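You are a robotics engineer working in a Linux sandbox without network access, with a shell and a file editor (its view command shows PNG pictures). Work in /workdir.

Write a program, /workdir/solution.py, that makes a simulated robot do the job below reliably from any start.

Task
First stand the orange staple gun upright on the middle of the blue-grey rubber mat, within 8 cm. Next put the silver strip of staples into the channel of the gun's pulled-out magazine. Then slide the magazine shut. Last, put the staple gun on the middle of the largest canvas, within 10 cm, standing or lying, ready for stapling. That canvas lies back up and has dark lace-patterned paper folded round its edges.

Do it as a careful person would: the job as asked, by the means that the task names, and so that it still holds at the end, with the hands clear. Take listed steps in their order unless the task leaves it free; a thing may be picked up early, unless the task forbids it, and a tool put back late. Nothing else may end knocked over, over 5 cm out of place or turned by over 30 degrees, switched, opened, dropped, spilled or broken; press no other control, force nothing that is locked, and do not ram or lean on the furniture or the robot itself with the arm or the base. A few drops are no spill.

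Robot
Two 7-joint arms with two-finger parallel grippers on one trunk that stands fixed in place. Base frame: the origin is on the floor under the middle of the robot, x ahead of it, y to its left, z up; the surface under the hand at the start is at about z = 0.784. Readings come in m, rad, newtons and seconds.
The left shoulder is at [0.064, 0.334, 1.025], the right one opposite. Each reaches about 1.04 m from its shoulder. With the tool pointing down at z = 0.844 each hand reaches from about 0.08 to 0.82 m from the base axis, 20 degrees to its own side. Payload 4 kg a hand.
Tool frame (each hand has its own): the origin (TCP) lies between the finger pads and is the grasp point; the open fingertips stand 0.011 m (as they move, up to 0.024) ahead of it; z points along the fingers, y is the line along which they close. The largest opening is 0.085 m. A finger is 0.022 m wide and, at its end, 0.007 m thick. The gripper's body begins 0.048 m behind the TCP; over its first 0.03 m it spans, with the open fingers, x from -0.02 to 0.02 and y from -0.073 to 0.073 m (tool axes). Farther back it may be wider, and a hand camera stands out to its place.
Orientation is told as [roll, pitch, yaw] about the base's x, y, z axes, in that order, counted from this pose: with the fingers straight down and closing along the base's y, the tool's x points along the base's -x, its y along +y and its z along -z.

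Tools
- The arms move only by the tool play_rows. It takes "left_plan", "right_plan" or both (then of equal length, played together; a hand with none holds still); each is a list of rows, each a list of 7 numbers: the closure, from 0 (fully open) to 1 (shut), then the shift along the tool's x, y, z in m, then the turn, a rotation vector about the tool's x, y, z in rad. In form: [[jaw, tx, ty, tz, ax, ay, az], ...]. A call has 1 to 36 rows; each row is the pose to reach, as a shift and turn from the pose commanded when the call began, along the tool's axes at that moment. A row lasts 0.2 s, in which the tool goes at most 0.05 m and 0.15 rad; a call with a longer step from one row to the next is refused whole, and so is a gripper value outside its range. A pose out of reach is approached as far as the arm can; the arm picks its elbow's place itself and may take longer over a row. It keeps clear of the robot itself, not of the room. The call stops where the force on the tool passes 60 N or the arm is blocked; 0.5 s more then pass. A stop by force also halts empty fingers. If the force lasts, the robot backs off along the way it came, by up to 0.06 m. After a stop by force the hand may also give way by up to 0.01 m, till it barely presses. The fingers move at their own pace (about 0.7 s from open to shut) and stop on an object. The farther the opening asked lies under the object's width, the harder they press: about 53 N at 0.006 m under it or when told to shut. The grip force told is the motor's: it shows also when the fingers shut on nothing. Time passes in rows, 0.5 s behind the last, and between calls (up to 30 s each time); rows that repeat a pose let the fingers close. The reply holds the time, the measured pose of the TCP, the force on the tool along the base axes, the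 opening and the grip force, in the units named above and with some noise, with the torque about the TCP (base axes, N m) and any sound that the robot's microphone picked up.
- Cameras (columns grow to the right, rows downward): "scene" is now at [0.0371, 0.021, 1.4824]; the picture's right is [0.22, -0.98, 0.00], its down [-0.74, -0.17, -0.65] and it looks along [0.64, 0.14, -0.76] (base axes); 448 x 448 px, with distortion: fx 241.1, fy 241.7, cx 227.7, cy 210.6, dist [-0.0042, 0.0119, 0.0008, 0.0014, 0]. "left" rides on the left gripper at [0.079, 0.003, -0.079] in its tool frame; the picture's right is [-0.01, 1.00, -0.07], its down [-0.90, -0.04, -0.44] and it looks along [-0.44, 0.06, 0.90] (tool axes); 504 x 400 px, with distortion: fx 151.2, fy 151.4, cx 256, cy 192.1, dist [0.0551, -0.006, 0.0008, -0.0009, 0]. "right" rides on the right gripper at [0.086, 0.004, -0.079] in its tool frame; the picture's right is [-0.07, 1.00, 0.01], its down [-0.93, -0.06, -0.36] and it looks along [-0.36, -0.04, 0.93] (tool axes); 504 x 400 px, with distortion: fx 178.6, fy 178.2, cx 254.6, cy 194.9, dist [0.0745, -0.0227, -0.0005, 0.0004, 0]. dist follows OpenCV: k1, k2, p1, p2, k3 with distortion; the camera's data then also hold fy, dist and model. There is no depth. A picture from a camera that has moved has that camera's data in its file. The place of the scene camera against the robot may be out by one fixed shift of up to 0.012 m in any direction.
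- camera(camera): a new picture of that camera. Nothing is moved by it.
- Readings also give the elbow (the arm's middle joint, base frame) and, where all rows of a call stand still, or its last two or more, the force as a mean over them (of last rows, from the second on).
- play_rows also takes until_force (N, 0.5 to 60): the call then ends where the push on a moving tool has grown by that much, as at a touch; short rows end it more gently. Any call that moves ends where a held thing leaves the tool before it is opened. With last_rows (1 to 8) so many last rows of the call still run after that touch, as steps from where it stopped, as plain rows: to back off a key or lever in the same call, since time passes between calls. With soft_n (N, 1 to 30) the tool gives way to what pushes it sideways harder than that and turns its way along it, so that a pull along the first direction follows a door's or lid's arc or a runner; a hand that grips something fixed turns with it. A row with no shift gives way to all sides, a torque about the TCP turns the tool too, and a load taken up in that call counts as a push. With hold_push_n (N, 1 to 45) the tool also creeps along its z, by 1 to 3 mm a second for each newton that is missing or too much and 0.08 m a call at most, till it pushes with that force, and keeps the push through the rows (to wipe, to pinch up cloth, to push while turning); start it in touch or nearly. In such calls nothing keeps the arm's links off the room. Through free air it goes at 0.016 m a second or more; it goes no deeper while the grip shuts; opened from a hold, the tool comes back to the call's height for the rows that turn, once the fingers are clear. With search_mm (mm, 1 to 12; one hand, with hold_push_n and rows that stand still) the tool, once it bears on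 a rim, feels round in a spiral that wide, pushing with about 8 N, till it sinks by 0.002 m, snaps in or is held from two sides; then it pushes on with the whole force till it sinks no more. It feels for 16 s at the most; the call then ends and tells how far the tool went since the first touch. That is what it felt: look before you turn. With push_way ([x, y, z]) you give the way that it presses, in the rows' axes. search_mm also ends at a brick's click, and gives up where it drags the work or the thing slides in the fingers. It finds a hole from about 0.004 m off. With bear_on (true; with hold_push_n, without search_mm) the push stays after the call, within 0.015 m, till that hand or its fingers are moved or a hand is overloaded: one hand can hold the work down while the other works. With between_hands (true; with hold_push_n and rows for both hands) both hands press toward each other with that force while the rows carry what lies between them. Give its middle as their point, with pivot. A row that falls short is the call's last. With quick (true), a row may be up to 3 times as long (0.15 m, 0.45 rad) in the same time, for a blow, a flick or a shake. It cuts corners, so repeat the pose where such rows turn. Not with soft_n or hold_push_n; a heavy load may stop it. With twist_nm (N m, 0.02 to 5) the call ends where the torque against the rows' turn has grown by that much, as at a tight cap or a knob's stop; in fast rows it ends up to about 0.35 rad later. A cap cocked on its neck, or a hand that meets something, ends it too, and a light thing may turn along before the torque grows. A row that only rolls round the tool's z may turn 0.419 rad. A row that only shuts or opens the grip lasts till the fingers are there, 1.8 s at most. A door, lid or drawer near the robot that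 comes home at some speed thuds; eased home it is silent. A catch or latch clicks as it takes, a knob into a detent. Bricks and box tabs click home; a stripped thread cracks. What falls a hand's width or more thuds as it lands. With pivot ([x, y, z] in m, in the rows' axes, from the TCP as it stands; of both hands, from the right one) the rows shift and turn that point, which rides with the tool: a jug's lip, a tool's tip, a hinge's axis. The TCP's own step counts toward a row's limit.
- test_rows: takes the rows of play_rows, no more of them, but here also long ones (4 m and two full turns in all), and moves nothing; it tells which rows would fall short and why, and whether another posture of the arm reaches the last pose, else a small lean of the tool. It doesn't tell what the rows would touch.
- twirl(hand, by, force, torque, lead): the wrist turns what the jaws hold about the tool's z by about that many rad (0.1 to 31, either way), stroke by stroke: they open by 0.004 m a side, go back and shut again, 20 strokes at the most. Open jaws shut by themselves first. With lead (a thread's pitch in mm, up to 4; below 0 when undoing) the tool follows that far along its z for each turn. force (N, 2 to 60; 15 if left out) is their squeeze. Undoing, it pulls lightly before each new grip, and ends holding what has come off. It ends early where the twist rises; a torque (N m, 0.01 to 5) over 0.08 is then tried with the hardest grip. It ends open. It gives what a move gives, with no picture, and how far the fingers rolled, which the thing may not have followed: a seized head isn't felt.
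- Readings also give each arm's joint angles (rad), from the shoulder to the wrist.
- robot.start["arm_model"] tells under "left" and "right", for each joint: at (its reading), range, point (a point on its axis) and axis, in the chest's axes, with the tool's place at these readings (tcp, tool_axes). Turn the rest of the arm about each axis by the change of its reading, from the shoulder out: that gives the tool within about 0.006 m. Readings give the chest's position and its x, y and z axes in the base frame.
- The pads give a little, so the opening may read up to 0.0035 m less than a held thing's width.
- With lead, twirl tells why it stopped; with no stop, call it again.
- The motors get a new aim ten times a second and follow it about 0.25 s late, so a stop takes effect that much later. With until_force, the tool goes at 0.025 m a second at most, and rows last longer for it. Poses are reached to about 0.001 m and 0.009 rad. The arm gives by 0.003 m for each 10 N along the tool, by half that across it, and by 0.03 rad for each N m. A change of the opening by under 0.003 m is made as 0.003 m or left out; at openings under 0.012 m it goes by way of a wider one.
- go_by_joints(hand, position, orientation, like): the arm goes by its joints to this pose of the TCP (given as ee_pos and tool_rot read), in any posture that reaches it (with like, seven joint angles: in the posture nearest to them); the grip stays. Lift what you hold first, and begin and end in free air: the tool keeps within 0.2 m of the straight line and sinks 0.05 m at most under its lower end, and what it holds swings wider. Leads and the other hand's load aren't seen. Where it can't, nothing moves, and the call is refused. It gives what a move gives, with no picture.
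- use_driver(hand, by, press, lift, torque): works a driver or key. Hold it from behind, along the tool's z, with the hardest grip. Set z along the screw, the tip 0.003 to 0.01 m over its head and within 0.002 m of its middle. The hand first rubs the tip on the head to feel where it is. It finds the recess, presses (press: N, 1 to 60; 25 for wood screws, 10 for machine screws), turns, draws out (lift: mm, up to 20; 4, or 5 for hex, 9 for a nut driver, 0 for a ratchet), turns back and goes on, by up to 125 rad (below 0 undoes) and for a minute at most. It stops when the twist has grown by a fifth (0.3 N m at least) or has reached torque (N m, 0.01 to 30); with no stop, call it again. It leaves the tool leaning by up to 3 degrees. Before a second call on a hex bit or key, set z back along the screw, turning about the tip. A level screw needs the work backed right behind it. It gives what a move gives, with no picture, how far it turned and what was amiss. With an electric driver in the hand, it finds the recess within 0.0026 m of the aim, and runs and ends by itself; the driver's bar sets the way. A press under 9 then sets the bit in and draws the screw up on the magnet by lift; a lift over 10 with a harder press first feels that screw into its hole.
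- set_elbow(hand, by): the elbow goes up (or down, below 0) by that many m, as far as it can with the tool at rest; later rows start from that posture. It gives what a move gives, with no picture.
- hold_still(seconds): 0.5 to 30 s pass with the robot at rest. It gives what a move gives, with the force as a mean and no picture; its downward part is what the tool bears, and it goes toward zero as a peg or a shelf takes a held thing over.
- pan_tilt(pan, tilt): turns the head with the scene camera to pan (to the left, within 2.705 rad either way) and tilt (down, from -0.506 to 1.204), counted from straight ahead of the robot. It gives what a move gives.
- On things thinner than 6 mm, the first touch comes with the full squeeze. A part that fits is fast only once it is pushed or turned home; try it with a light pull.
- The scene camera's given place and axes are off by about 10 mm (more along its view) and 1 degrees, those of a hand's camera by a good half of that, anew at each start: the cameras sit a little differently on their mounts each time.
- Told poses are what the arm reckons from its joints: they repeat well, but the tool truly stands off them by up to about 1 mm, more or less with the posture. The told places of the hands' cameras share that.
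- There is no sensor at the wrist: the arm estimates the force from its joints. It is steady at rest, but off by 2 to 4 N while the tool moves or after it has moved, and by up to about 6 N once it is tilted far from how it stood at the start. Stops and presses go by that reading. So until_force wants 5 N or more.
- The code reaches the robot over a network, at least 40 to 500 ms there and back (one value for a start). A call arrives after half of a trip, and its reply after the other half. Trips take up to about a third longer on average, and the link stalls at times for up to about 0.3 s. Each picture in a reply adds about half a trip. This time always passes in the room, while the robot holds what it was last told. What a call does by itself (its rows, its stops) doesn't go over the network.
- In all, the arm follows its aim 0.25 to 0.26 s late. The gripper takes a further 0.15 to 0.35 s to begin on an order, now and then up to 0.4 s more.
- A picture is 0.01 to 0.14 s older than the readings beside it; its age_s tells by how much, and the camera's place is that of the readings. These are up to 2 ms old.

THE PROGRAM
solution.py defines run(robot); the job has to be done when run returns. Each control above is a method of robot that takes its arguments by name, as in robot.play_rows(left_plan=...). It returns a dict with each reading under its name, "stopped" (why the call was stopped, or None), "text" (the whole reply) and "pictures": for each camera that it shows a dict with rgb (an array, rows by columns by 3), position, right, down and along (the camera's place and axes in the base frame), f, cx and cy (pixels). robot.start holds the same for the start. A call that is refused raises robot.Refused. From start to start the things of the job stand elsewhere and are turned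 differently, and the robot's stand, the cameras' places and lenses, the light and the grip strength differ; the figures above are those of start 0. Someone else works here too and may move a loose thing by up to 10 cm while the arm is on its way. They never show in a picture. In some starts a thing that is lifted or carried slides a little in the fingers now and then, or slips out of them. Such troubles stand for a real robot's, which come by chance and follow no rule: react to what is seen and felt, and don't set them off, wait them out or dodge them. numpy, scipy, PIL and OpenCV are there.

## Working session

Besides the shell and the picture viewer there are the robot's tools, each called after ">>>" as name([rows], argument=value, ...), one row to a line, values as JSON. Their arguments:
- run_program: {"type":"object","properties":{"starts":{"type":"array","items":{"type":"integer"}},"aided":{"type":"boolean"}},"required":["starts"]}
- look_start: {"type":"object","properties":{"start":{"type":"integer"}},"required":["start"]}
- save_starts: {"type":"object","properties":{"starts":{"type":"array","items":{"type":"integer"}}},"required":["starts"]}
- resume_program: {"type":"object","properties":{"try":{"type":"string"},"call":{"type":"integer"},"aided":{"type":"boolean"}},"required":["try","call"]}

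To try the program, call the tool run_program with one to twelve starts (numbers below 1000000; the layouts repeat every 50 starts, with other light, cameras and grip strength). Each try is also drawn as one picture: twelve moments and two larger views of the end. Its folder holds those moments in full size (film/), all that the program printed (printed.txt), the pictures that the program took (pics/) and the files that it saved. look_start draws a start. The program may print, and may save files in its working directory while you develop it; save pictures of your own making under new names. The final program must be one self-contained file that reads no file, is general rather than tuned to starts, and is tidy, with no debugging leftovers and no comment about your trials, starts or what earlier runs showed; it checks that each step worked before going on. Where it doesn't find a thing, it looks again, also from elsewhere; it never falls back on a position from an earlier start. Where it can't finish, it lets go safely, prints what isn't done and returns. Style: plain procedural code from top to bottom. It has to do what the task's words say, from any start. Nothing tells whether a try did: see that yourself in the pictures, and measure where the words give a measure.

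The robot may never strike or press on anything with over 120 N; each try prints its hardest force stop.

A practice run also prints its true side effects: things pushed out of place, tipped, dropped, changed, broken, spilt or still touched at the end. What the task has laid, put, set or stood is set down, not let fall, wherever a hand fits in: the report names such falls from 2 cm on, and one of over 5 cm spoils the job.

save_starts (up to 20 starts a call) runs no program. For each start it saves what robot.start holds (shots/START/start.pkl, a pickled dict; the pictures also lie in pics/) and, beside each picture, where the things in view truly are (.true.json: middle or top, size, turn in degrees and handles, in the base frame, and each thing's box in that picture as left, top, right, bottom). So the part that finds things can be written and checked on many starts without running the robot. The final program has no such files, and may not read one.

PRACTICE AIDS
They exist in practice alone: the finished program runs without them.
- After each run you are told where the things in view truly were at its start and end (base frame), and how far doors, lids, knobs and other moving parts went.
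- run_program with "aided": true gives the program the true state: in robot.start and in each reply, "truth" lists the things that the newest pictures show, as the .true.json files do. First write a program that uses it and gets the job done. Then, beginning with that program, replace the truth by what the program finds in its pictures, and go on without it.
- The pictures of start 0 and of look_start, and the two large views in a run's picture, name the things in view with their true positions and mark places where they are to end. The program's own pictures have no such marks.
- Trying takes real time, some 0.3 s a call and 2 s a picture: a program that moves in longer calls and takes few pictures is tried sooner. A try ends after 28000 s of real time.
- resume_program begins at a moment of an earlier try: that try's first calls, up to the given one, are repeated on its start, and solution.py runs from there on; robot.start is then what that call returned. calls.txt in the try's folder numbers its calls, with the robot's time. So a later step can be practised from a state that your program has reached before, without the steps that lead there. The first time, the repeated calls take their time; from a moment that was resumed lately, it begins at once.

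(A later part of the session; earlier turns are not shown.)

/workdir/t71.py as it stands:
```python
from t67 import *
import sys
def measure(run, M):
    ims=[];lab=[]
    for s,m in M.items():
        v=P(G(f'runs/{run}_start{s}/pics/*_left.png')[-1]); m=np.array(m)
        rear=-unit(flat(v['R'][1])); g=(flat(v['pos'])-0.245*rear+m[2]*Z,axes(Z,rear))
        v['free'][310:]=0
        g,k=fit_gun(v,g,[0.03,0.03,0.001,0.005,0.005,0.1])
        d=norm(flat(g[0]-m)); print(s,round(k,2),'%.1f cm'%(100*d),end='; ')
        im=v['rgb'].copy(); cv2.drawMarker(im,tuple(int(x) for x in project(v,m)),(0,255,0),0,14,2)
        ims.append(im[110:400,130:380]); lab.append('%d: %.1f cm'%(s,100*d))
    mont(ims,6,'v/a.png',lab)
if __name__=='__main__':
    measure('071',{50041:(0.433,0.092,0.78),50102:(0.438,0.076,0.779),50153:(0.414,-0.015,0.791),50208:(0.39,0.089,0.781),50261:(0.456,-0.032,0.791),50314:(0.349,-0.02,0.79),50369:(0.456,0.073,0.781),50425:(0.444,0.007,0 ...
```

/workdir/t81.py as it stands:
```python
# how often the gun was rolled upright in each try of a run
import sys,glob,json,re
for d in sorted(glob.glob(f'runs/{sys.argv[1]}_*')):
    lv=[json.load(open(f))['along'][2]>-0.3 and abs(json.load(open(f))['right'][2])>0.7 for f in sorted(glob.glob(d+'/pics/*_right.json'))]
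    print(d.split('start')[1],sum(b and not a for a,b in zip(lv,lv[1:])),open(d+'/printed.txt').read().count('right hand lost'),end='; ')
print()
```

View /workdir/v/m094.png

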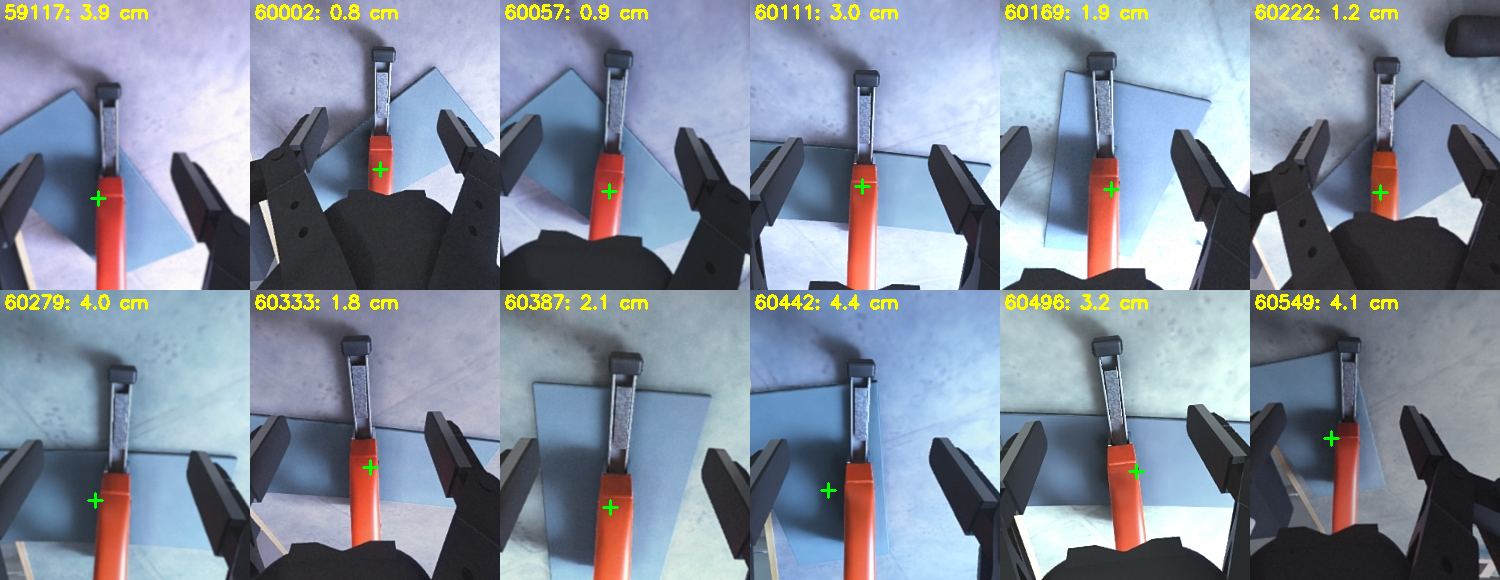

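View /workdir/v/a.png

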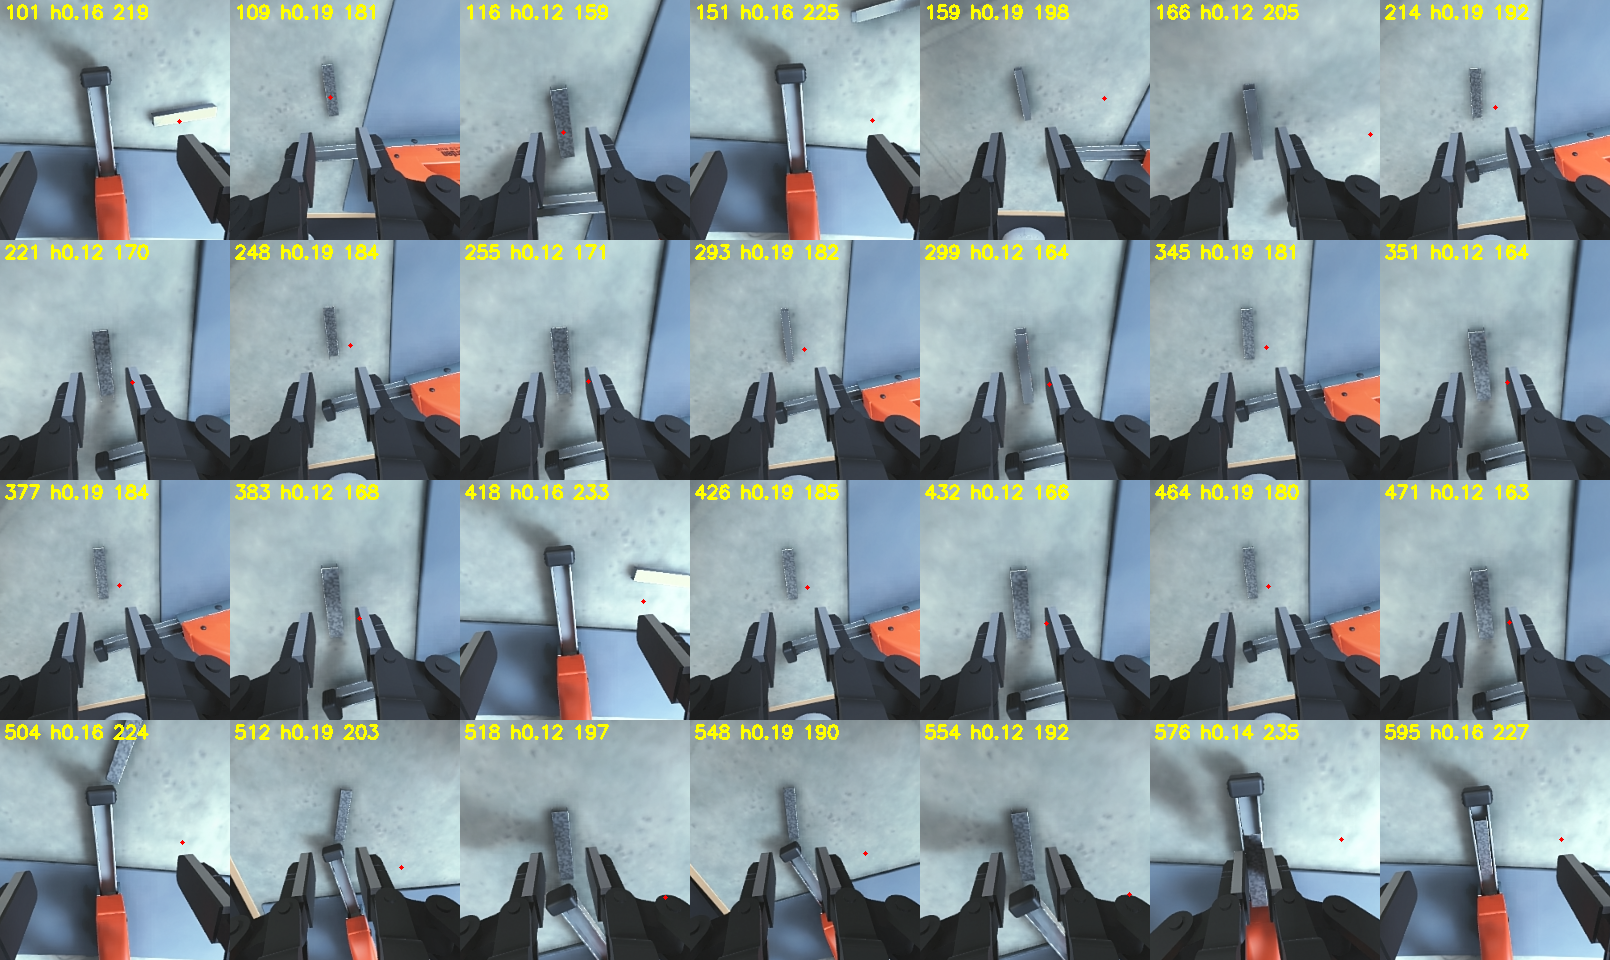

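>>> run_program(starts=[61003,61058,61115,61170,61226,61281,61336,61390,61445,61500,61513,61567])

```text
start 61003: the program ran to its end; ended at 375 s after 234 calls; force stops 0; side effects: none; picture: runs/095_start61003/film.png
truly, at the start (base frame, m): staple gun middle [0.504, -0.235, 0.803], turned 163.0 degrees; iron rest top [0.414, -0.015, 0.791], turned -6.0 degrees; strip of staples middle [0.32, 0.171, 0.79], turned -49.0 degrees; staple channel top [0.441, -0.092, 0.81], turned 163.0 degrees; staple magazine middle [0.445, -0.075, 0.81], slid to 0.095 (shut 0.0, open 0.095); large canvas middle [0.748, -0.145, 0.794], turned 7.0 degrees; staple gun lever middle [0.581, -0.226, 0.798], turned to -0.0 degrees (shut 0.0, open 27.0); silicone iron rest middle [0.414, -0.015, 0.789], turned -6.0 degrees; black lace paper middle [0.749, -0.143, 0.79], its own corners [[0.633, -0.313, 0.803], [0.918, -0.268, 0.808], [0.881, 0.026, 0.786], [0.595, -0.01, 0.805]], 87% lying open; staple lifter middle [0.579, 0.475, 0.797], turned 18.0 degrees
truly, at the end (base frame, m): staple gun middle [0.722, -0.153, 0.847], turned -49.0 degrees; iron rest top [0.414, -0.015, 0.791], turned -6.0 degrees; strip of staples middle [15.122, -30.168, -99.99], turned 0.0 degrees; staple channel top [0.761, -0.119, 0.791], turned -49.0 degrees; staple magazine middle [0.774, -0.108, 0.795], slid to 0.0 (shut 0.0, open 0.095); large canvas middle [0.747, -0.145, 0.794], turned 7.0 degrees; staple box middle [0.5, 0.576, 0.796], turned -50.0 degrees; staple lifter middle [0.579, 0.475, 0.797], turned 18.0 degrees; pine offcut middle [0.507, 0.741, 0.796], turned -15.0 degrees; staple gun lever middle [0.727, -0.149, 0.924], turned to -0.0 degrees (shut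 0.0, open 27.0); silicone iron rest middle [0.414, -0.015, 0.789], turned -6.0 degrees; sanding block middle [0.518, 0.822, 0.801], turned -2.0 degrees; black lace paper middle [0.749, -0.143, 0.79], its own corners [[0.633, -0.314, 0.803], [0.917, -0.268, 0.808], [0.88, 0.026, 0.786], [0.594, -0.011, 0.805]], 86% lying open; small canvas middle [0.669, -0.638, 0.795], turned -83.0 degrees
truly, parts that move: staple magazine slides from 0 (shut) to 95 (open) mm: 95 at the start, -0 to 95 on the way, 0 at the end; staple gun lever turns from 0 (shut) to 27 (open) degrees: -0 at the start, -0 to -0 on the way, -0 at the end

start 61058: the program ran to its end; ended at 399 s after 192 calls; force stops 0; side effects: none; picture: runs/095_start61058/film.png
truly, at the start (base frame, m): staple gun middle [0.54, -0.174, 0.789], turned -157.0 degrees; iron rest top [0.39, 0.089, 0.781], turned -7.0 degrees; strip of staples middle [0.281, 0.372, 0.779], turned -73.0 degrees; staple channel top [0.479, -0.03, 0.789], turned -157.0 degrees; staple magazine middle [0.483, -0.013, 0.789], slid to 0.095 (shut 0.0, open 0.095); large canvas middle [0.89, 0.125, 0.784], turned -172.0 degrees; silicone iron rest middle [0.39, 0.089, 0.778], turned -7.0 degrees; staple gun lever middle [0.617, -0.165, 0.789], turned to -0.0 degrees (shut 0.0, open 27.0)
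truly, at the end (base frame, m): staple gun middle [0.881, 0.119, 0.836], turned -36.0 degrees; iron rest top [0.39, 0.089, 0.781], turned -7.0 degrees; strip of staples middle [14.828, -30.266, -100.001], turned 1.0 degrees; staple channel top [0.911, 0.16, 0.78], turned -36.0 degrees; staple magazine middle [0.921, 0.174, 0.784], slid to 0.0 (shut 0.0, open 0.095); large canvas middle [0.89, 0.125, 0.784], turned -172.0 degrees; staple lifter middle [0.622, 0.545, 0.786], turned -4.0 degrees; staple box middle [0.564, 0.634, 0.785], turned -115.0 degrees; pine offcut middle [0.531, 0.748, 0.785], turned 34.0 degrees; small canvas middle [0.701, -0.578, 0.784], turned -84.0 degrees; teal dotted cotton middle [0.702, -0.579, 0.776], its own corners [[0.551, -0.456, 0.776], [0.579, -0.725, 0.776], [0.849, -0.699, 0.776], [0.821, -0.43, 0.776]], 100% lying open
truly, parts that move: staple magazine slides from 0 (shut) to 95 (open) mm: 95 at the start, -0 to 95 on the way, 0 at the end; staple gun lever turns from 0 (shut) to 27 (open) degrees: -0 at the start, -0 to -0 on the way, -0 at the end

start 61115: the program ran to its end; ended at 408 s after 268 calls; force stops 0; side effects: none; picture: runs/095_start61115/film.png
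truly, at the start (base frame, m): staple gun middle [0.493, -0.234, 0.788], turned -159.0 degrees; iron rest top [0.406, 0.082, 0.78], turned -75.0 degrees; strip of staples middle [0.423, 0.318, 0.778], turned -80.0 degrees; staple channel top [0.438, -0.087, 0.788], turned -159.0 degrees; staple magazine middle [0.442, -0.07, 0.788], slid to 0.095 (shut 0.0, open 0.095); large canvas middle [0.797, -0.016, 0.783], turned -12.0 degrees; staple gun lever middle [0.57, -0.228, 0.788], turned to -0.0 degrees (shut 0.0, open 27.0); silicone iron rest middle [0.406, 0.082, 0.777], turned -75.0 degrees; staple lifter middle [0.605, 0.473, 0.785], turned 1.0 degrees
truly, at the end (base frame, m): staple gun middle [0.77, -0.012, 0.835], turned -55.0 degrees; iron rest top [0.406, 0.082, 0.78], turned -75.0 degrees; strip of staples middle [13.474, -30.912, -100.002], turned 0.0 degrees; staple channel top [0.812, 0.018, 0.779], turned -55.0 degrees; staple magazine middle [0.826, 0.027, 0.783], slid to 0.0 (shut 0.0, open 0.095); large canvas middle [0.797, -0.016, 0.783], turned -12.0 degrees; staple box middle [0.548, 0.571, 0.784], turned -104.0 degrees; staple lifter middle [0.605, 0.473, 0.785], turned 1.0 degrees; pine offcut middle [0.52, 0.747, 0.784], turned 7.0 degrees; small canvas middle [0.637, -0.644, 0.783], turned -86.0 degrees; sanding block middle [0.564, 0.821, 0.789], turned -5.0 degrees; teal dotted cotton middle [0.637, -0.645, 0.775], its own corners [[0.492, -0.516, 0.775], [0.508, -0.786, 0.775], [0.779, -0.771, 0.775], [0.763, -0.502, 0.775]], 100% lying open
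truly, parts that move: staple magazine slides from 0 (shut) to 95 (open) mm: 95 at the start, -0 to 95 on the way, 0 at the end; staple gun lever turns from 0 (shut) to 27 (open) degrees: -0 at the start, -0 to -0 on the way, -0 at the end
Setback while loading the strip: the left hand lost its hold

start 61170: the program ran to its end; ended at 369 s after 191 calls; force stops 0; side effects: none; picture: runs/095_start61170/film.png
truly, at the start (base frame, m): staple gun middle [0.513, -0.282, 0.797], turned 160.0 degrees; iron rest top [0.396, -0.034, 0.787], turned 76.0 degrees; strip of staples middle [0.413, 0.287, 0.786], turned -170.0 degrees; staple channel top [0.468, -0.132, 0.8], turned 160.0 degrees; staple magazine middle [0.474, -0.116, 0.8], slid to 0.0948 (shut 0.0, open 0.095); large canvas middle [0.845, -0.04, 0.79], turned 92.0 degrees; staple gun lever middle [0.59, -0.282, 0.795], turned to -0.0 degrees (shut 0.0, open 27.0); silicone iron rest middle [0.396, -0.034, 0.785], turned 76.0 degrees; small canvas middle [0.626, -0.702, 0.79], turned -90.0 degrees; teal dotted cotton middle [0.626, -0.702, 0.782], its own corners [[0.491, -0.564, 0.782], [0.487, -0.834, 0.782], [0.759, -0.839, 0.782], [0.762, -0.568, 0.783]], 100% lying open
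truly, at the end (base frame, m): staple gun middle [0.834, -0.038, 0.843], turned -44.0 degrees; iron rest top [0.396, -0.035, 0.787], turned 76.0 degrees; strip of staples middle [11.284, -31.804, -99.994], turned -178.0 degrees; staple channel top [0.869, -0.001, 0.786], turned -44.0 degrees; staple magazine middle [0.881, 0.011, 0.791], slid to 0.0 (shut 0.0, open 0.095); large canvas middle [0.845, -0.04, 0.79], turned 92.0 degrees; pine offcut middle [0.577, 0.684, 0.792], turned -45.0 degrees; staple box middle [0.624, 0.522, 0.792], turned -61.0 degrees; silicone iron rest middle [0.396, -0.035, 0.785], turned 76.0 degrees; staple lifter middle [0.675, 0.423, 0.793], turned -10.0 degrees
truly, parts that move: staple magazine slides from 0 (shut) to 95 (open) mm: 94.8 at the start, -0 to 94.8 on the way, 0 at the end; staple gun lever turns from 0 (shut) to 27 (open) degrees: -0 at the start, -0 to -0 on the way, -0 at the end

start 61226: the program ran to its end; ended at 358 s after 191 calls; force stops 0; side effects: none; picture: runs/095_start61226/film.png
truly, at the start (base frame, m): staple gun middle [0.507, -0.275, 0.797], turned -161.0 degrees; iron rest top [0.476, 0.062, 0.788], turned -86.0 degrees; strip of staples middle [0.32, 0.355, 0.787], turned 92.0 degrees; staple channel top [0.457, -0.127, 0.797], turned -161.0 degrees; staple magazine middle [0.462, -0.11, 0.797], slid to 0.095 (shut 0.0, open 0.095); large canvas middle [0.833, -0.022, 0.791], turned 170.0 degrees; staple gun lever middle [0.584, -0.273, 0.796], turned to -0.0 degrees (shut 0.0, open 27.0); silicone iron rest middle [0.476, 0.062, 0.786], turned -86.0 degrees
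truly, at the end (base frame, m): staple gun middle [0.822, -0.028, 0.844], turned -58.0 degrees; iron rest top [0.476, 0.062, 0.788], turned -86.0 degrees; strip of staples middle [12.438, -31.377, -99.993], turned 179.0 degrees; staple channel top [0.865, -0.001, 0.787], turned -58.0 degrees; staple magazine middle [0.88, 0.008, 0.792], slid to 0.0 (shut 0.0, open 0.095); large canvas middle [0.832, -0.023, 0.791], turned 170.0 degrees; staple box middle [0.578, 0.534, 0.793], turned -48.0 degrees; staple lifter middle [0.651, 0.434, 0.794], turned -8.0 degrees; pine offcut middle [0.605, 0.671, 0.793], turned -2.0 degrees; sanding block middle [0.614, 0.776, 0.798], turned -7.0 degrees
truly, parts that move: staple magazine slides from 0 (shut) to 95 (open) mm: 95 at the start, -0 to 95 on the way, 0 at the end; staple gun lever turns from 0 (shut) to 27 (open) degrees: -0 at the start, -0 to -0 on the way, -0 at the end
Setback while standing the gun on the mat: the gun is no longer where it was seen

start 61281: the program ran to its end; ended at 408 s after 194 calls; force stops 0; side effects: none; picture: runs/095_start61281/film.png
truly, at the start (base frame, m): staple gun middle [0.53, -0.282, 0.785], turned -159.0 degrees; iron rest top [0.407, -0.007, 0.776], turned -17.0 degrees; strip of staples middle [0.478, 0.311, 0.775], turned -149.0 degrees; staple channel top [0.472, -0.136, 0.785], turned -159.0 degrees; staple magazine middle [0.476, -0.119, 0.785], slid to 0.095 (shut 0.0, open 0.095); large canvas middle [0.855, -0.074, 0.779], turned -176.0 degrees; silicone iron rest middle [0.407, -0.007, 0.774], turned -17.0 degrees; staple gun lever middle [0.606, -0.275, 0.784], turned to -0.0 degrees (shut 0.0, open 27.0)
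truly, at the end (base frame, m): staple gun middle [0.844, -0.083, 0.832], turned -47.0 degrees; iron rest top [0.407, -0.008, 0.776], turned -17.0 degrees; strip of staples middle [13.969, -30.761, -100.005], turned -180.0 degrees; staple channel top [0.882, -0.048, 0.775], turned -47.0 degrees; staple magazine middle [0.894, -0.037, 0.78], slid to 0.0 (shut 0.0, open 0.095); large canvas middle [0.855, -0.074, 0.779], turned -176.0 degrees; staple box middle [0.58, 0.526, 0.781], turned -56.0 degrees; staple lifter middle [0.626, 0.427, 0.782], turned -2.0 degrees; pine offcut middle [0.587, 0.663, 0.781], turned 29.0 degrees; silicone iron rest middle [0.407, -0.008, 0.774], turned -17.0 degrees; sanding block middle [0.585, 0.774, 0.786], turned -4.0 degrees
truly, parts that move: staple magazine slides from 0 (shut) to 95 (open) mm: 95 at the start, -0 to 95 on the way, 0 at the end; staple gun lever turns from 0 (shut) to 27 (open) degrees: -0 at the start, -0 to -0 on the way, -0 at the end

start 61336: the program ran to its end; ended at 333 s after 187 calls; force stops 0; side effects: none; picture: runs/095_start61336/film.png
truly, at the start (base frame, m): staple gun middle [0.498, -0.275, 0.803], turned 161.0 degrees; iron rest top [0.364, 0.016, 0.793], turned 30.0 degrees; strip of staples middle [0.507, 0.219, 0.792], turned 28.0 degrees; staple channel top [0.451, -0.125, 0.806], turned 161.0 degrees; staple magazine middle [0.457, -0.109, 0.806], slid to 0.0949 (shut 0.0, open 0.095); large canvas middle [0.737, -0.005, 0.796], turned 173.0 degrees; staple gun lever middle [0.575, -0.273, 0.801], turned to -0.0 degrees (shut 0.0, open 27.0); silicone iron rest middle [0.364, 0.016, 0.791], turned 30.0 degrees; staple lifter middle [0.646, 0.424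, 0.799], turned -15.0 degrees; black lace paper middle [0.735, -0.007, 0.792], its own corners [[0.89, 0.129, 0.805], [0.604, 0.156, 0.81], [0.566, -0.138, 0.788], [0.852, -0.174, 0.807]], 86% lying open
truly, at the end (base frame, m): staple gun middle [0.725, -0.011, 0.849], turned -49.0 degrees; iron rest top [0.364, 0.016, 0.793], turned 30.0 degrees; strip of staples middle [11.709, -31.642, -99.988], turned 0.0 degrees; staple channel top [0.763, 0.022, 0.792], turned -49.0 degrees; staple magazine middle [0.776, 0.033, 0.797], slid to 0.0 (shut 0.0, open 0.095); large canvas middle [0.737, -0.005, 0.796], turned 173.0 degrees; staple box middle [0.582, 0.533, 0.798], turned -134.0 degrees; staple lifter middle [0.646, 0.424, 0.799], turned -15.0 degrees; pine offcut middle [0.575, 0.698, 0.798], turned -18.0 degrees; silicone iron rest middle [0.364, 0.016, 0.791], turned 30.0 degrees; sanding block middle [0.627, 0.774, 0.803], turned -9.0 degrees
truly, parts that move: staple magazine slides from 0 (shut) to 95 (open) mm: 94.9 at the start, 0 to 95 on the way, 0 at the end; staple gun lever turns from 0 (shut) to 27 (open) degrees: -0 at the start, -0 to -0 on the way, -0 at the end

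start 61390: the program ran to its end; ended at 351 s after 198 calls; force stops 0; side effects: none; picture: runs/095_start61390/film.png
truly, at the start (base frame, m): staple gun middle [0.534, -0.222, 0.799], turned -156.0 degrees; iron rest top [0.419, 0.082, 0.791], turned 72.0 degrees; strip of staples middle [0.613, 0.275, 0.789], turned 109.0 degrees; staple channel top [0.468, -0.08, 0.799], turned -156.0 degrees; staple magazine middle [0.472, -0.063, 0.799], slid to 0.095 (shut 0.0, open 0.095); large canvas middle [0.782, 0.074, 0.794], turned 0.0 degrees; silicone iron rest middle [0.419, 0.082, 0.788], turned 72.0 degrees; staple lifter middle [0.598, 0.499, 0.796], turned -3.0 degrees; claw hammer middle [0.633, 0.382, 0.799], turned 19.0 degrees; staple gun lever middle [0.61, -0.212, 0.799], turned to -0.0 degrees (shut 0.0, open 27.0); staple box middle [0.539, 0.593, 0.795], turned -105.0 degrees; black lace paper middle [0.784, 0.076, 0.79], its own corners [[0.646, -0.078, 0.802], [0.934, -0.07, 0.807], [0.937, 0.226, 0.786], [0.649, 0.228, 0.804]], 86% lying open
truly, at the end (base frame, m): staple gun middle [0.781, 0.076, 0.846], turned -45.0 degrees; iron rest top [0.419, 0.082, 0.791], turned 72.0 degrees; strip of staples middle [15.509, -29.977, -99.991], turned 180.0 degrees; staple channel top [0.818, 0.112, 0.79], turned -45.0 degrees; staple magazine middle [0.83, 0.124, 0.794], slid to 0.0 (shut 0.0, open 0.095); large canvas middle [0.782, 0.074, 0.794], turned 0.0 degrees; staple lifter middle [0.598, 0.499, 0.796], turned -3.0 degrees; staple box middle [0.539, 0.593, 0.795], turned -105.0 degrees; pine offcut middle [0.482, 0.745, 0.795], turned -9.0 degrees; sanding block middle [0.535, 0.835, 0.8], turned -2.0 degrees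; pencil middle [0.715, 0.539, 0.789], turned -9.0 degrees
truly, parts that move: staple magazine slides from 0 (shut) to 95 (open) mm: 95 at the start, -0 to 95 on the way, 0 at the end; staple gun lever turns from 0 (shut) to 27 (open) degrees: -0 at the start, -0 to -0 on the way, -0 at the end
Setback while standing the gun on the mat: the gun is no longer where it was seen

start 61445: the program ran to its end; ended at 499 s after 304 calls; force stops 0; side effects: none; picture: runs/095_start61445/film.png
truly, at the start (base frame, m): staple gun middle [0.517, -0.209, 0.789], turned 164.0 degrees; iron rest top [0.391, 0.039, 0.78], turned 76.0 degrees; strip of staples middle [0.616, 0.265, 0.778], turned 177.0 degrees; staple channel top [0.461, -0.063, 0.792], turned 164.0 degrees; staple magazine middle [0.466, -0.046, 0.792], slid to 0.0949 (shut 0.0, open 0.095); large canvas middle [0.821, -0.015, 0.783], turned -15.0 degrees; silicone iron rest middle [0.391, 0.039, 0.777], turned 76.0 degrees; staple gun lever middle [0.594, -0.203, 0.787], turned to -0.0 degrees (shut 0.0, open 27.0)
truly, at the end (base frame, m): staple gun middle [0.799, -0.006, 0.835], turned -61.0 degrees; iron rest top [0.391, 0.039, 0.78], turned 76.0 degrees; strip of staples middle [13.538, -30.869, -100.002], turned 178.0 degrees; staple channel top [0.844, 0.018, 0.779], turned -61.0 degrees; staple magazine middle [0.859, 0.026, 0.783], slid to 0.0 (shut 0.0, open 0.095); large canvas middle [0.821, -0.015, 0.783], turned -15.0 degrees; staple box middle [0.557, 0.595, 0.784], turned -110.0 degrees; staple lifter middle [0.625, 0.499, 0.785], turned 0.0 degrees; pine offcut middle [0.549, 0.73, 0.784], turned -42.0 degrees; small canvas middle [0.659, -0.62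, 0.783], turned -86.0 degrees; teal dotted cotton middle [0.659, -0.62, 0.775], its own corners [[0.514, -0.492, 0.775], [0.53, -0.762, 0.775], [0.801, -0.747, 0.775], [0.785, -0.477, 0.775]], 100% lying open; silicone iron rest middle [0.391, 0.039, 0.777], turned 76.0 degrees
truly, parts that move: staple magazine slides from 0 (shut) to 95 (open) mm: 94.9 at the start, 0 to 95 on the way, 0 at the end; staple gun lever turns from 0 (shut) to 27 (open) degrees: -0 at the start, -0 to -0 on the way, -0 at the end
Setback while standing the gun on the mat: the gun is no longer where it was seen
Setback while loading the strip: the left hand lost its hold

start 61500: the program ran to its end; ended at 332 s after 184 calls; force stops 0; side effects: none; picture: runs/095_start61500/film.png
truly, at the start (base frame, m): staple gun middle [0.55, -0.162, 0.797], turned -153.0 degrees; iron rest top [0.451, 0.163, 0.789], turned -80.0 degrees; strip of staples middle [0.337, 0.401, 0.787], turned 62.0 degrees; staple channel top [0.479, -0.022, 0.797], turned -153.0 degrees; staple magazine middle [0.482, -0.005, 0.797], slid to 0.095 (shut 0.0, open 0.095); large canvas middle [0.913, 0.179, 0.792], turned -82.0 degrees; silicone iron rest middle [0.451, 0.163, 0.786], turned -80.0 degrees; staple lifter middle [0.596, 0.562, 0.795], turned -4.0 degrees; staple gun lever middle [0.625, -0.148, 0.797], turned to -0.0 degrees (shut 0.0, open 27.0)
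truly, at the end (base frame, m): staple gun middle [0.899, 0.144, 0.844], turned -39.0 degrees; iron rest top [0.449, 0.163, 0.789], turned -81.0 degrees; strip of staples middle [16.732, -29.277, -99.993], turned 179.0 degrees; staple channel top [0.931, 0.184, 0.788], turned -39.0 degrees; staple magazine middle [0.942, 0.197, 0.793], slid to 0.0 (shut 0.0, open 0.095); large canvas middle [0.913, 0.179, 0.792], turned -82.0 degrees; staple lifter middle [0.596, 0.562, 0.795], turned -4.0 degrees; staple box middle [0.505, 0.656, 0.793], turned -32.0 degrees; pine offcut middle [0.511, 0.768, 0.793], turned -6.0 degrees; silicone iron rest middle [0.449, 0.163, 0.786], turned -81.0 degrees; small canvas middle [0.736, -0.554, 0.792], turned -80.0 degrees; sanding block middle [0.441, 0.894, 0.798], turned 0.0 degrees
truly, parts that move: staple magazine slides from 0 (shut) to 95 (open) mm: 95 at the start, -0 to 95 on the way, 0 at the end; staple gun lever turns from 0 (shut) to 27 (open) degrees: -0 at the start, -0 to -0 on the way, -0 at the end

start 61513: the program ran to its end; ended at 376 s after 186 calls; force stops 0; side effects: none; picture: runs/095_start61513/film.png
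truly, at the start (base frame, m): staple gun middle [0.567, -0.165, 0.786], turned -155.0 degrees; iron rest top [0.46, 0.19, 0.777], turned -86.0 degrees; strip of staples middle [0.361, 0.324, 0.776], turned 125.0 degrees; staple channel top [0.501, -0.023, 0.786], turned -155.0 degrees; staple magazine middle [0.505, -0.005, 0.786], slid to 0.095 (shut 0.0, open 0.095); large canvas middle [0.814, 0.085, 0.78], turned -78.0 degrees; silicone iron rest middle [0.46, 0.19, 0.775], turned -86.0 degrees; staple gun lever middle [0.643, -0.154, 0.785], turned to -0.0 degrees (shut 0.0, open 27.0); staple lifter middle [0.634, 0.555, 0.783], turned -6.0 degrees
truly, at the end (base frame, m): staple gun middle [0.813, 0.079, 0.833], turned -36.0 degrees; iron rest top [0.46, 0.19, 0.777], turned -86.0 degrees; strip of staples middle [15.692, -29.844, -100.004], turned 178.0 degrees; staple channel top [0.843, 0.12, 0.777], turned -36.0 degrees; staple magazine middle [0.853, 0.133, 0.781], slid to 0.0 (shut 0.0, open 0.095); large canvas middle [0.813, 0.085, 0.78], turned -78.0 degrees; staple lifter middle [0.634, 0.555, 0.783], turned -6.0 degrees; staple box middle [0.568, 0.652, 0.782], turned -76.0 degrees; pine offcut middle [0.502, 0.79, 0.782], turned 31.0 degrees; silicone iron rest middle [0.46, 0.19, 0.775], turned -86.0 degrees
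truly, parts that move: staple magazine slides from 0 (shut) to 95 (open) mm: 95 at the start, -0 to 95 on the way, 0 at the end; staple gun lever turns from 0 (shut) to 27 (open) degrees: -0 at the start, -0 to -0 on the way, -0 at the end

start 61567: the program ran to its end; ended at 354 s after 202 calls; force stops 0; side effects: none; picture: runs/095_start61567/film.png
truly, at the start (base frame, m): staple gun middle [0.526, -0.246, 0.796], turned 164.0 degrees; iron rest top [0.375, 0.029, 0.787], turned 32.0 degrees; strip of staples middle [0.679, 0.245, 0.785], turned 94.0 degrees; staple channel top [0.472, -0.099, 0.799], turned 164.0 degrees; staple magazine middle [0.477, -0.082, 0.799], slid to 0.0949 (shut 0.0, open 0.095); large canvas middle [0.847, -0.08, 0.79], turned 177.0 degrees; staple gun lever middle [0.602, -0.242, 0.794], turned to -0.0 degrees (shut 0.0, open 27.0); silicone iron rest middle [0.375, 0.029, 0.784], turned 32.0 degrees
truly, at the end (base frame, m): staple gun middle [0.837, -0.087, 0.842], turned -47.0 degrees; iron rest top [0.372, 0.025, 0.787], turned 31.0 degrees; strip of staples middle [13.074, -31.103, -99.995], turned 179.0 degrees; staple channel top [0.874, -0.052, 0.786], turned -47.0 degrees; staple magazine middle [0.886, -0.041, 0.791], slid to 0.0 (shut 0.0, open 0.095); large canvas middle [0.847, -0.08, 0.79], turned 177.0 degrees; staple box middle [0.591, 0.557, 0.791], turned -117.0 degrees; staple lifter middle [0.646, 0.462, 0.793], turned -2.0 degrees; pine offcut middle [0.593, 0.727, 0.791], turned -19.0 degrees; silicone iron rest middle [0.372, 0.025, 0.784], turned 31.0 degrees
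truly, parts that move: staple magazine slides from 0 (shut) to 95 (open) mm: 94.9 at the start, -0 to 95 on the way, 0 at the end; staple gun lever turns from 0 (shut) to 27 (open) degrees: -0 at the start, -0 to -0 on the way, -0 at the end
Setback while standing the gun on the mat: the right hand lost its hold
```

```bash
cd /workdir; python3 t81.py 095; python3 -c "
from t71 import measure
measure('095',{61003:(0.414,-0.015,0.791),61058:(0.39,0.089,0.781),61115:(0.406,0.082,0.78),61170:(0.396,-0.034,0.787),61226:(0.476,0.062,0.788),61281:(0.407,-0.007,0.776),61336:(0.364,0.016,0.793),61390:(0.419,0.082,0.791),61445:(0.391,0.039,0.78),61500:(0.449,0.163,0.789),61513:(0.46,0.19,0.777),61567:(0.372,0.025,0.787)})"; echo; md5sum solution.py runs/095_start61567/solution.py runs/094_start60002/solution.py; grep -nE "open\(|pickle|truth|import |print\(" solution.py; python3 -m pyflakes solution.py 2>&1 | head; grep -H "" runs/09[45]_*/printed.txt
```

```text
61003 1 0; 61058 1 0; 61115 1 0; 61170 1 0; 61226 1 0; 61281 1 0; 61336 1 0; 61390 1 0; 61445 1 0; 61500 1 0; 61513 1 0; 61567 1 1; 
61003 0.47 0.5 cm; 61058 0.67 2.2 cm; 61115 0.69 1.5 cm; 61170 0.86 2.7 cm; 61226 0.46 1.0 cm; 61281 0.87 2.4 cm; 61336 0.74 3.4 cm; 61390 0.77 1.7 cm; 61445 0.93 2.7 cm; 61500 0.52 0.7 cm; 61513 0.8 2.2 cm; 61567 0.53 1.8 cm; 
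df50fbb78b3d752efcd827681edc3429  solution.py
df50fbb78b3d752efcd827681edc3429  runs/095_start61567/solution.py
df50fbb78b3d752efcd827681edc3429  runs/094_start60002/solution.py
5:from itertools import product
6:from types import SimpleNamespace
8:import cv2
9:import numpy as np
10:from numpy.linalg import norm
11:from scipy.ndimage import gaussian_filter, map_coordinates
12:from scipy.optimize import least_squares
13:from scipy.spatial.transform import Rotation
1419:            print(f"Setback while {STEPS[rig.done]}: {why}")
1424:                print(f"While taking the {side} hand away: {why}")
1425:    print("Not done: " + ", ".join(STEPS[rig.done:]))
python3.13: No module named pyflakes
runs/094_start60387/printed.txt:Setback while standing the gun on the mat: the gun is no longer where it was seen
runs/094_start60496/printed.txt:Setback while loading the strip: the left hand lost its hold
runs/094_start60496/printed.txt:Setback while loading the strip: the left hand lost its hold
runs/094_start60496/printed.txt:Setback while loading the strip: the left hand lost its hold
runs/094_start60549/printed.txt:Setback while standing the gun on the mat: the right hand lost its hold
runs/094_start60549/printed.txt:Setback while loading the strip: the left hand lost its hold
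runs/094_start60549/printed.txt:Setback while loading the strip: the left hand lost its hold
runs/095_start61115/printed.txt:Setback while loading the strip: the left hand lost its hold
runs/095_start61226/printed.txt:Setback while standing the gun on the mat: the gun is no longer where it was seen
runs/095_start61390/printed.txt:Setback while standing the gun on the mat: the gun is no longer where it was seen
runs/095_start61445/printed.txt:Setback while standing the gun on the mat: the gun is no longer where it was seen
runs/095_start61445/printed.txt:Setback while loading the strip: the left hand lost its hold
runs/095_start61567/printed.txt:Setback while standing the gun on the mat: the right hand lost its hold
```

View /workdir/v/a.png

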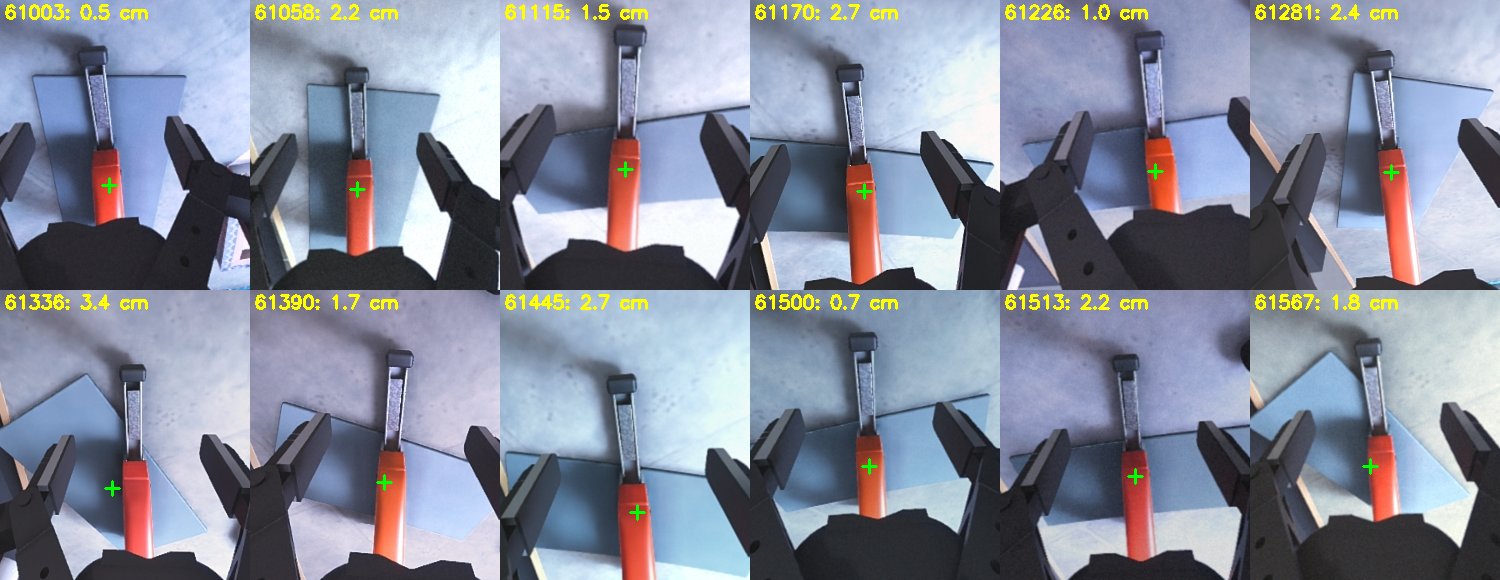

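View /workdir/runs/095_start61567/film.png

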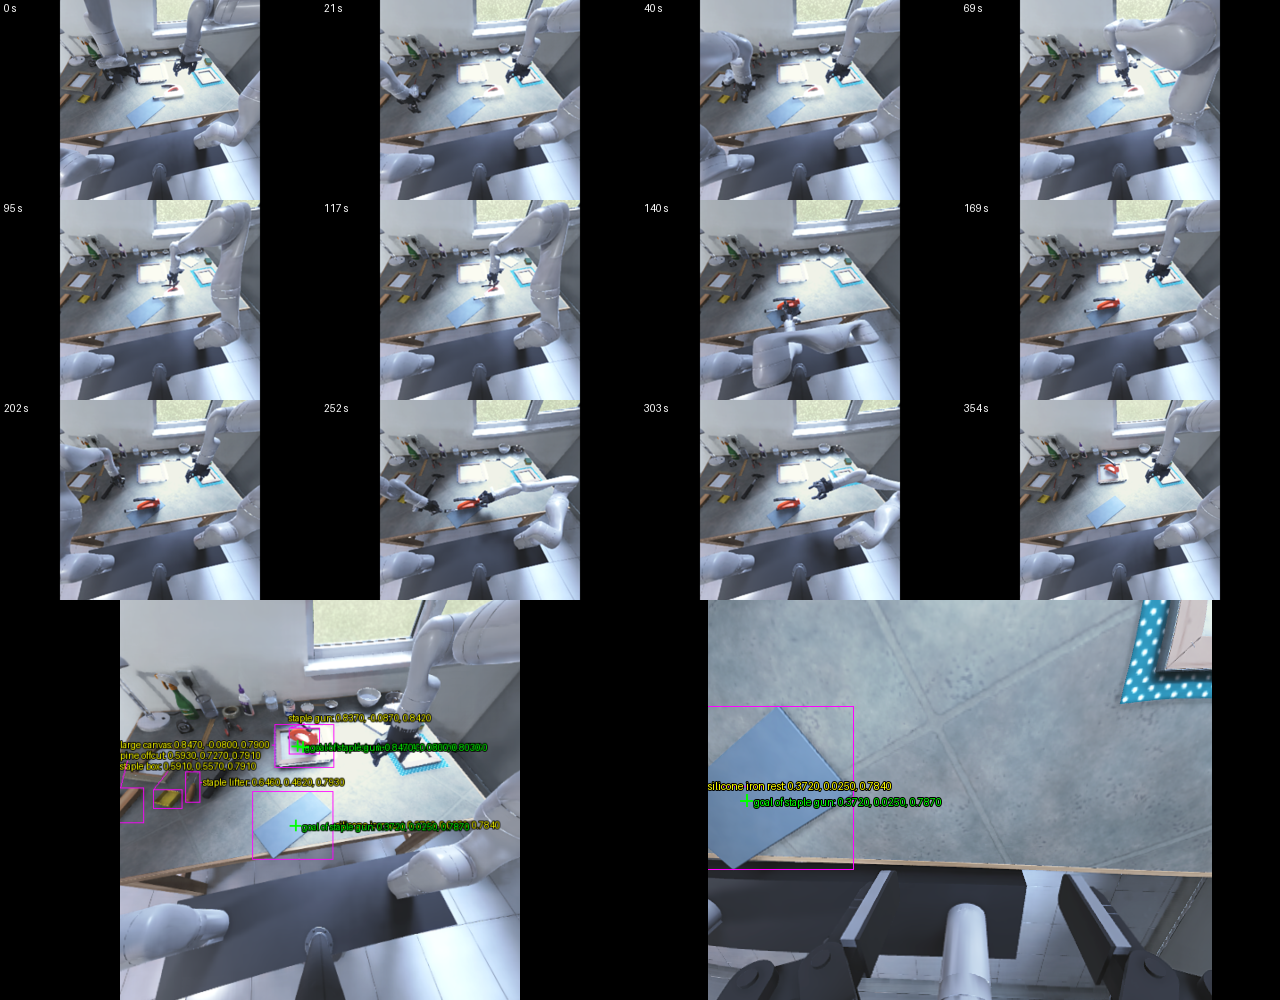

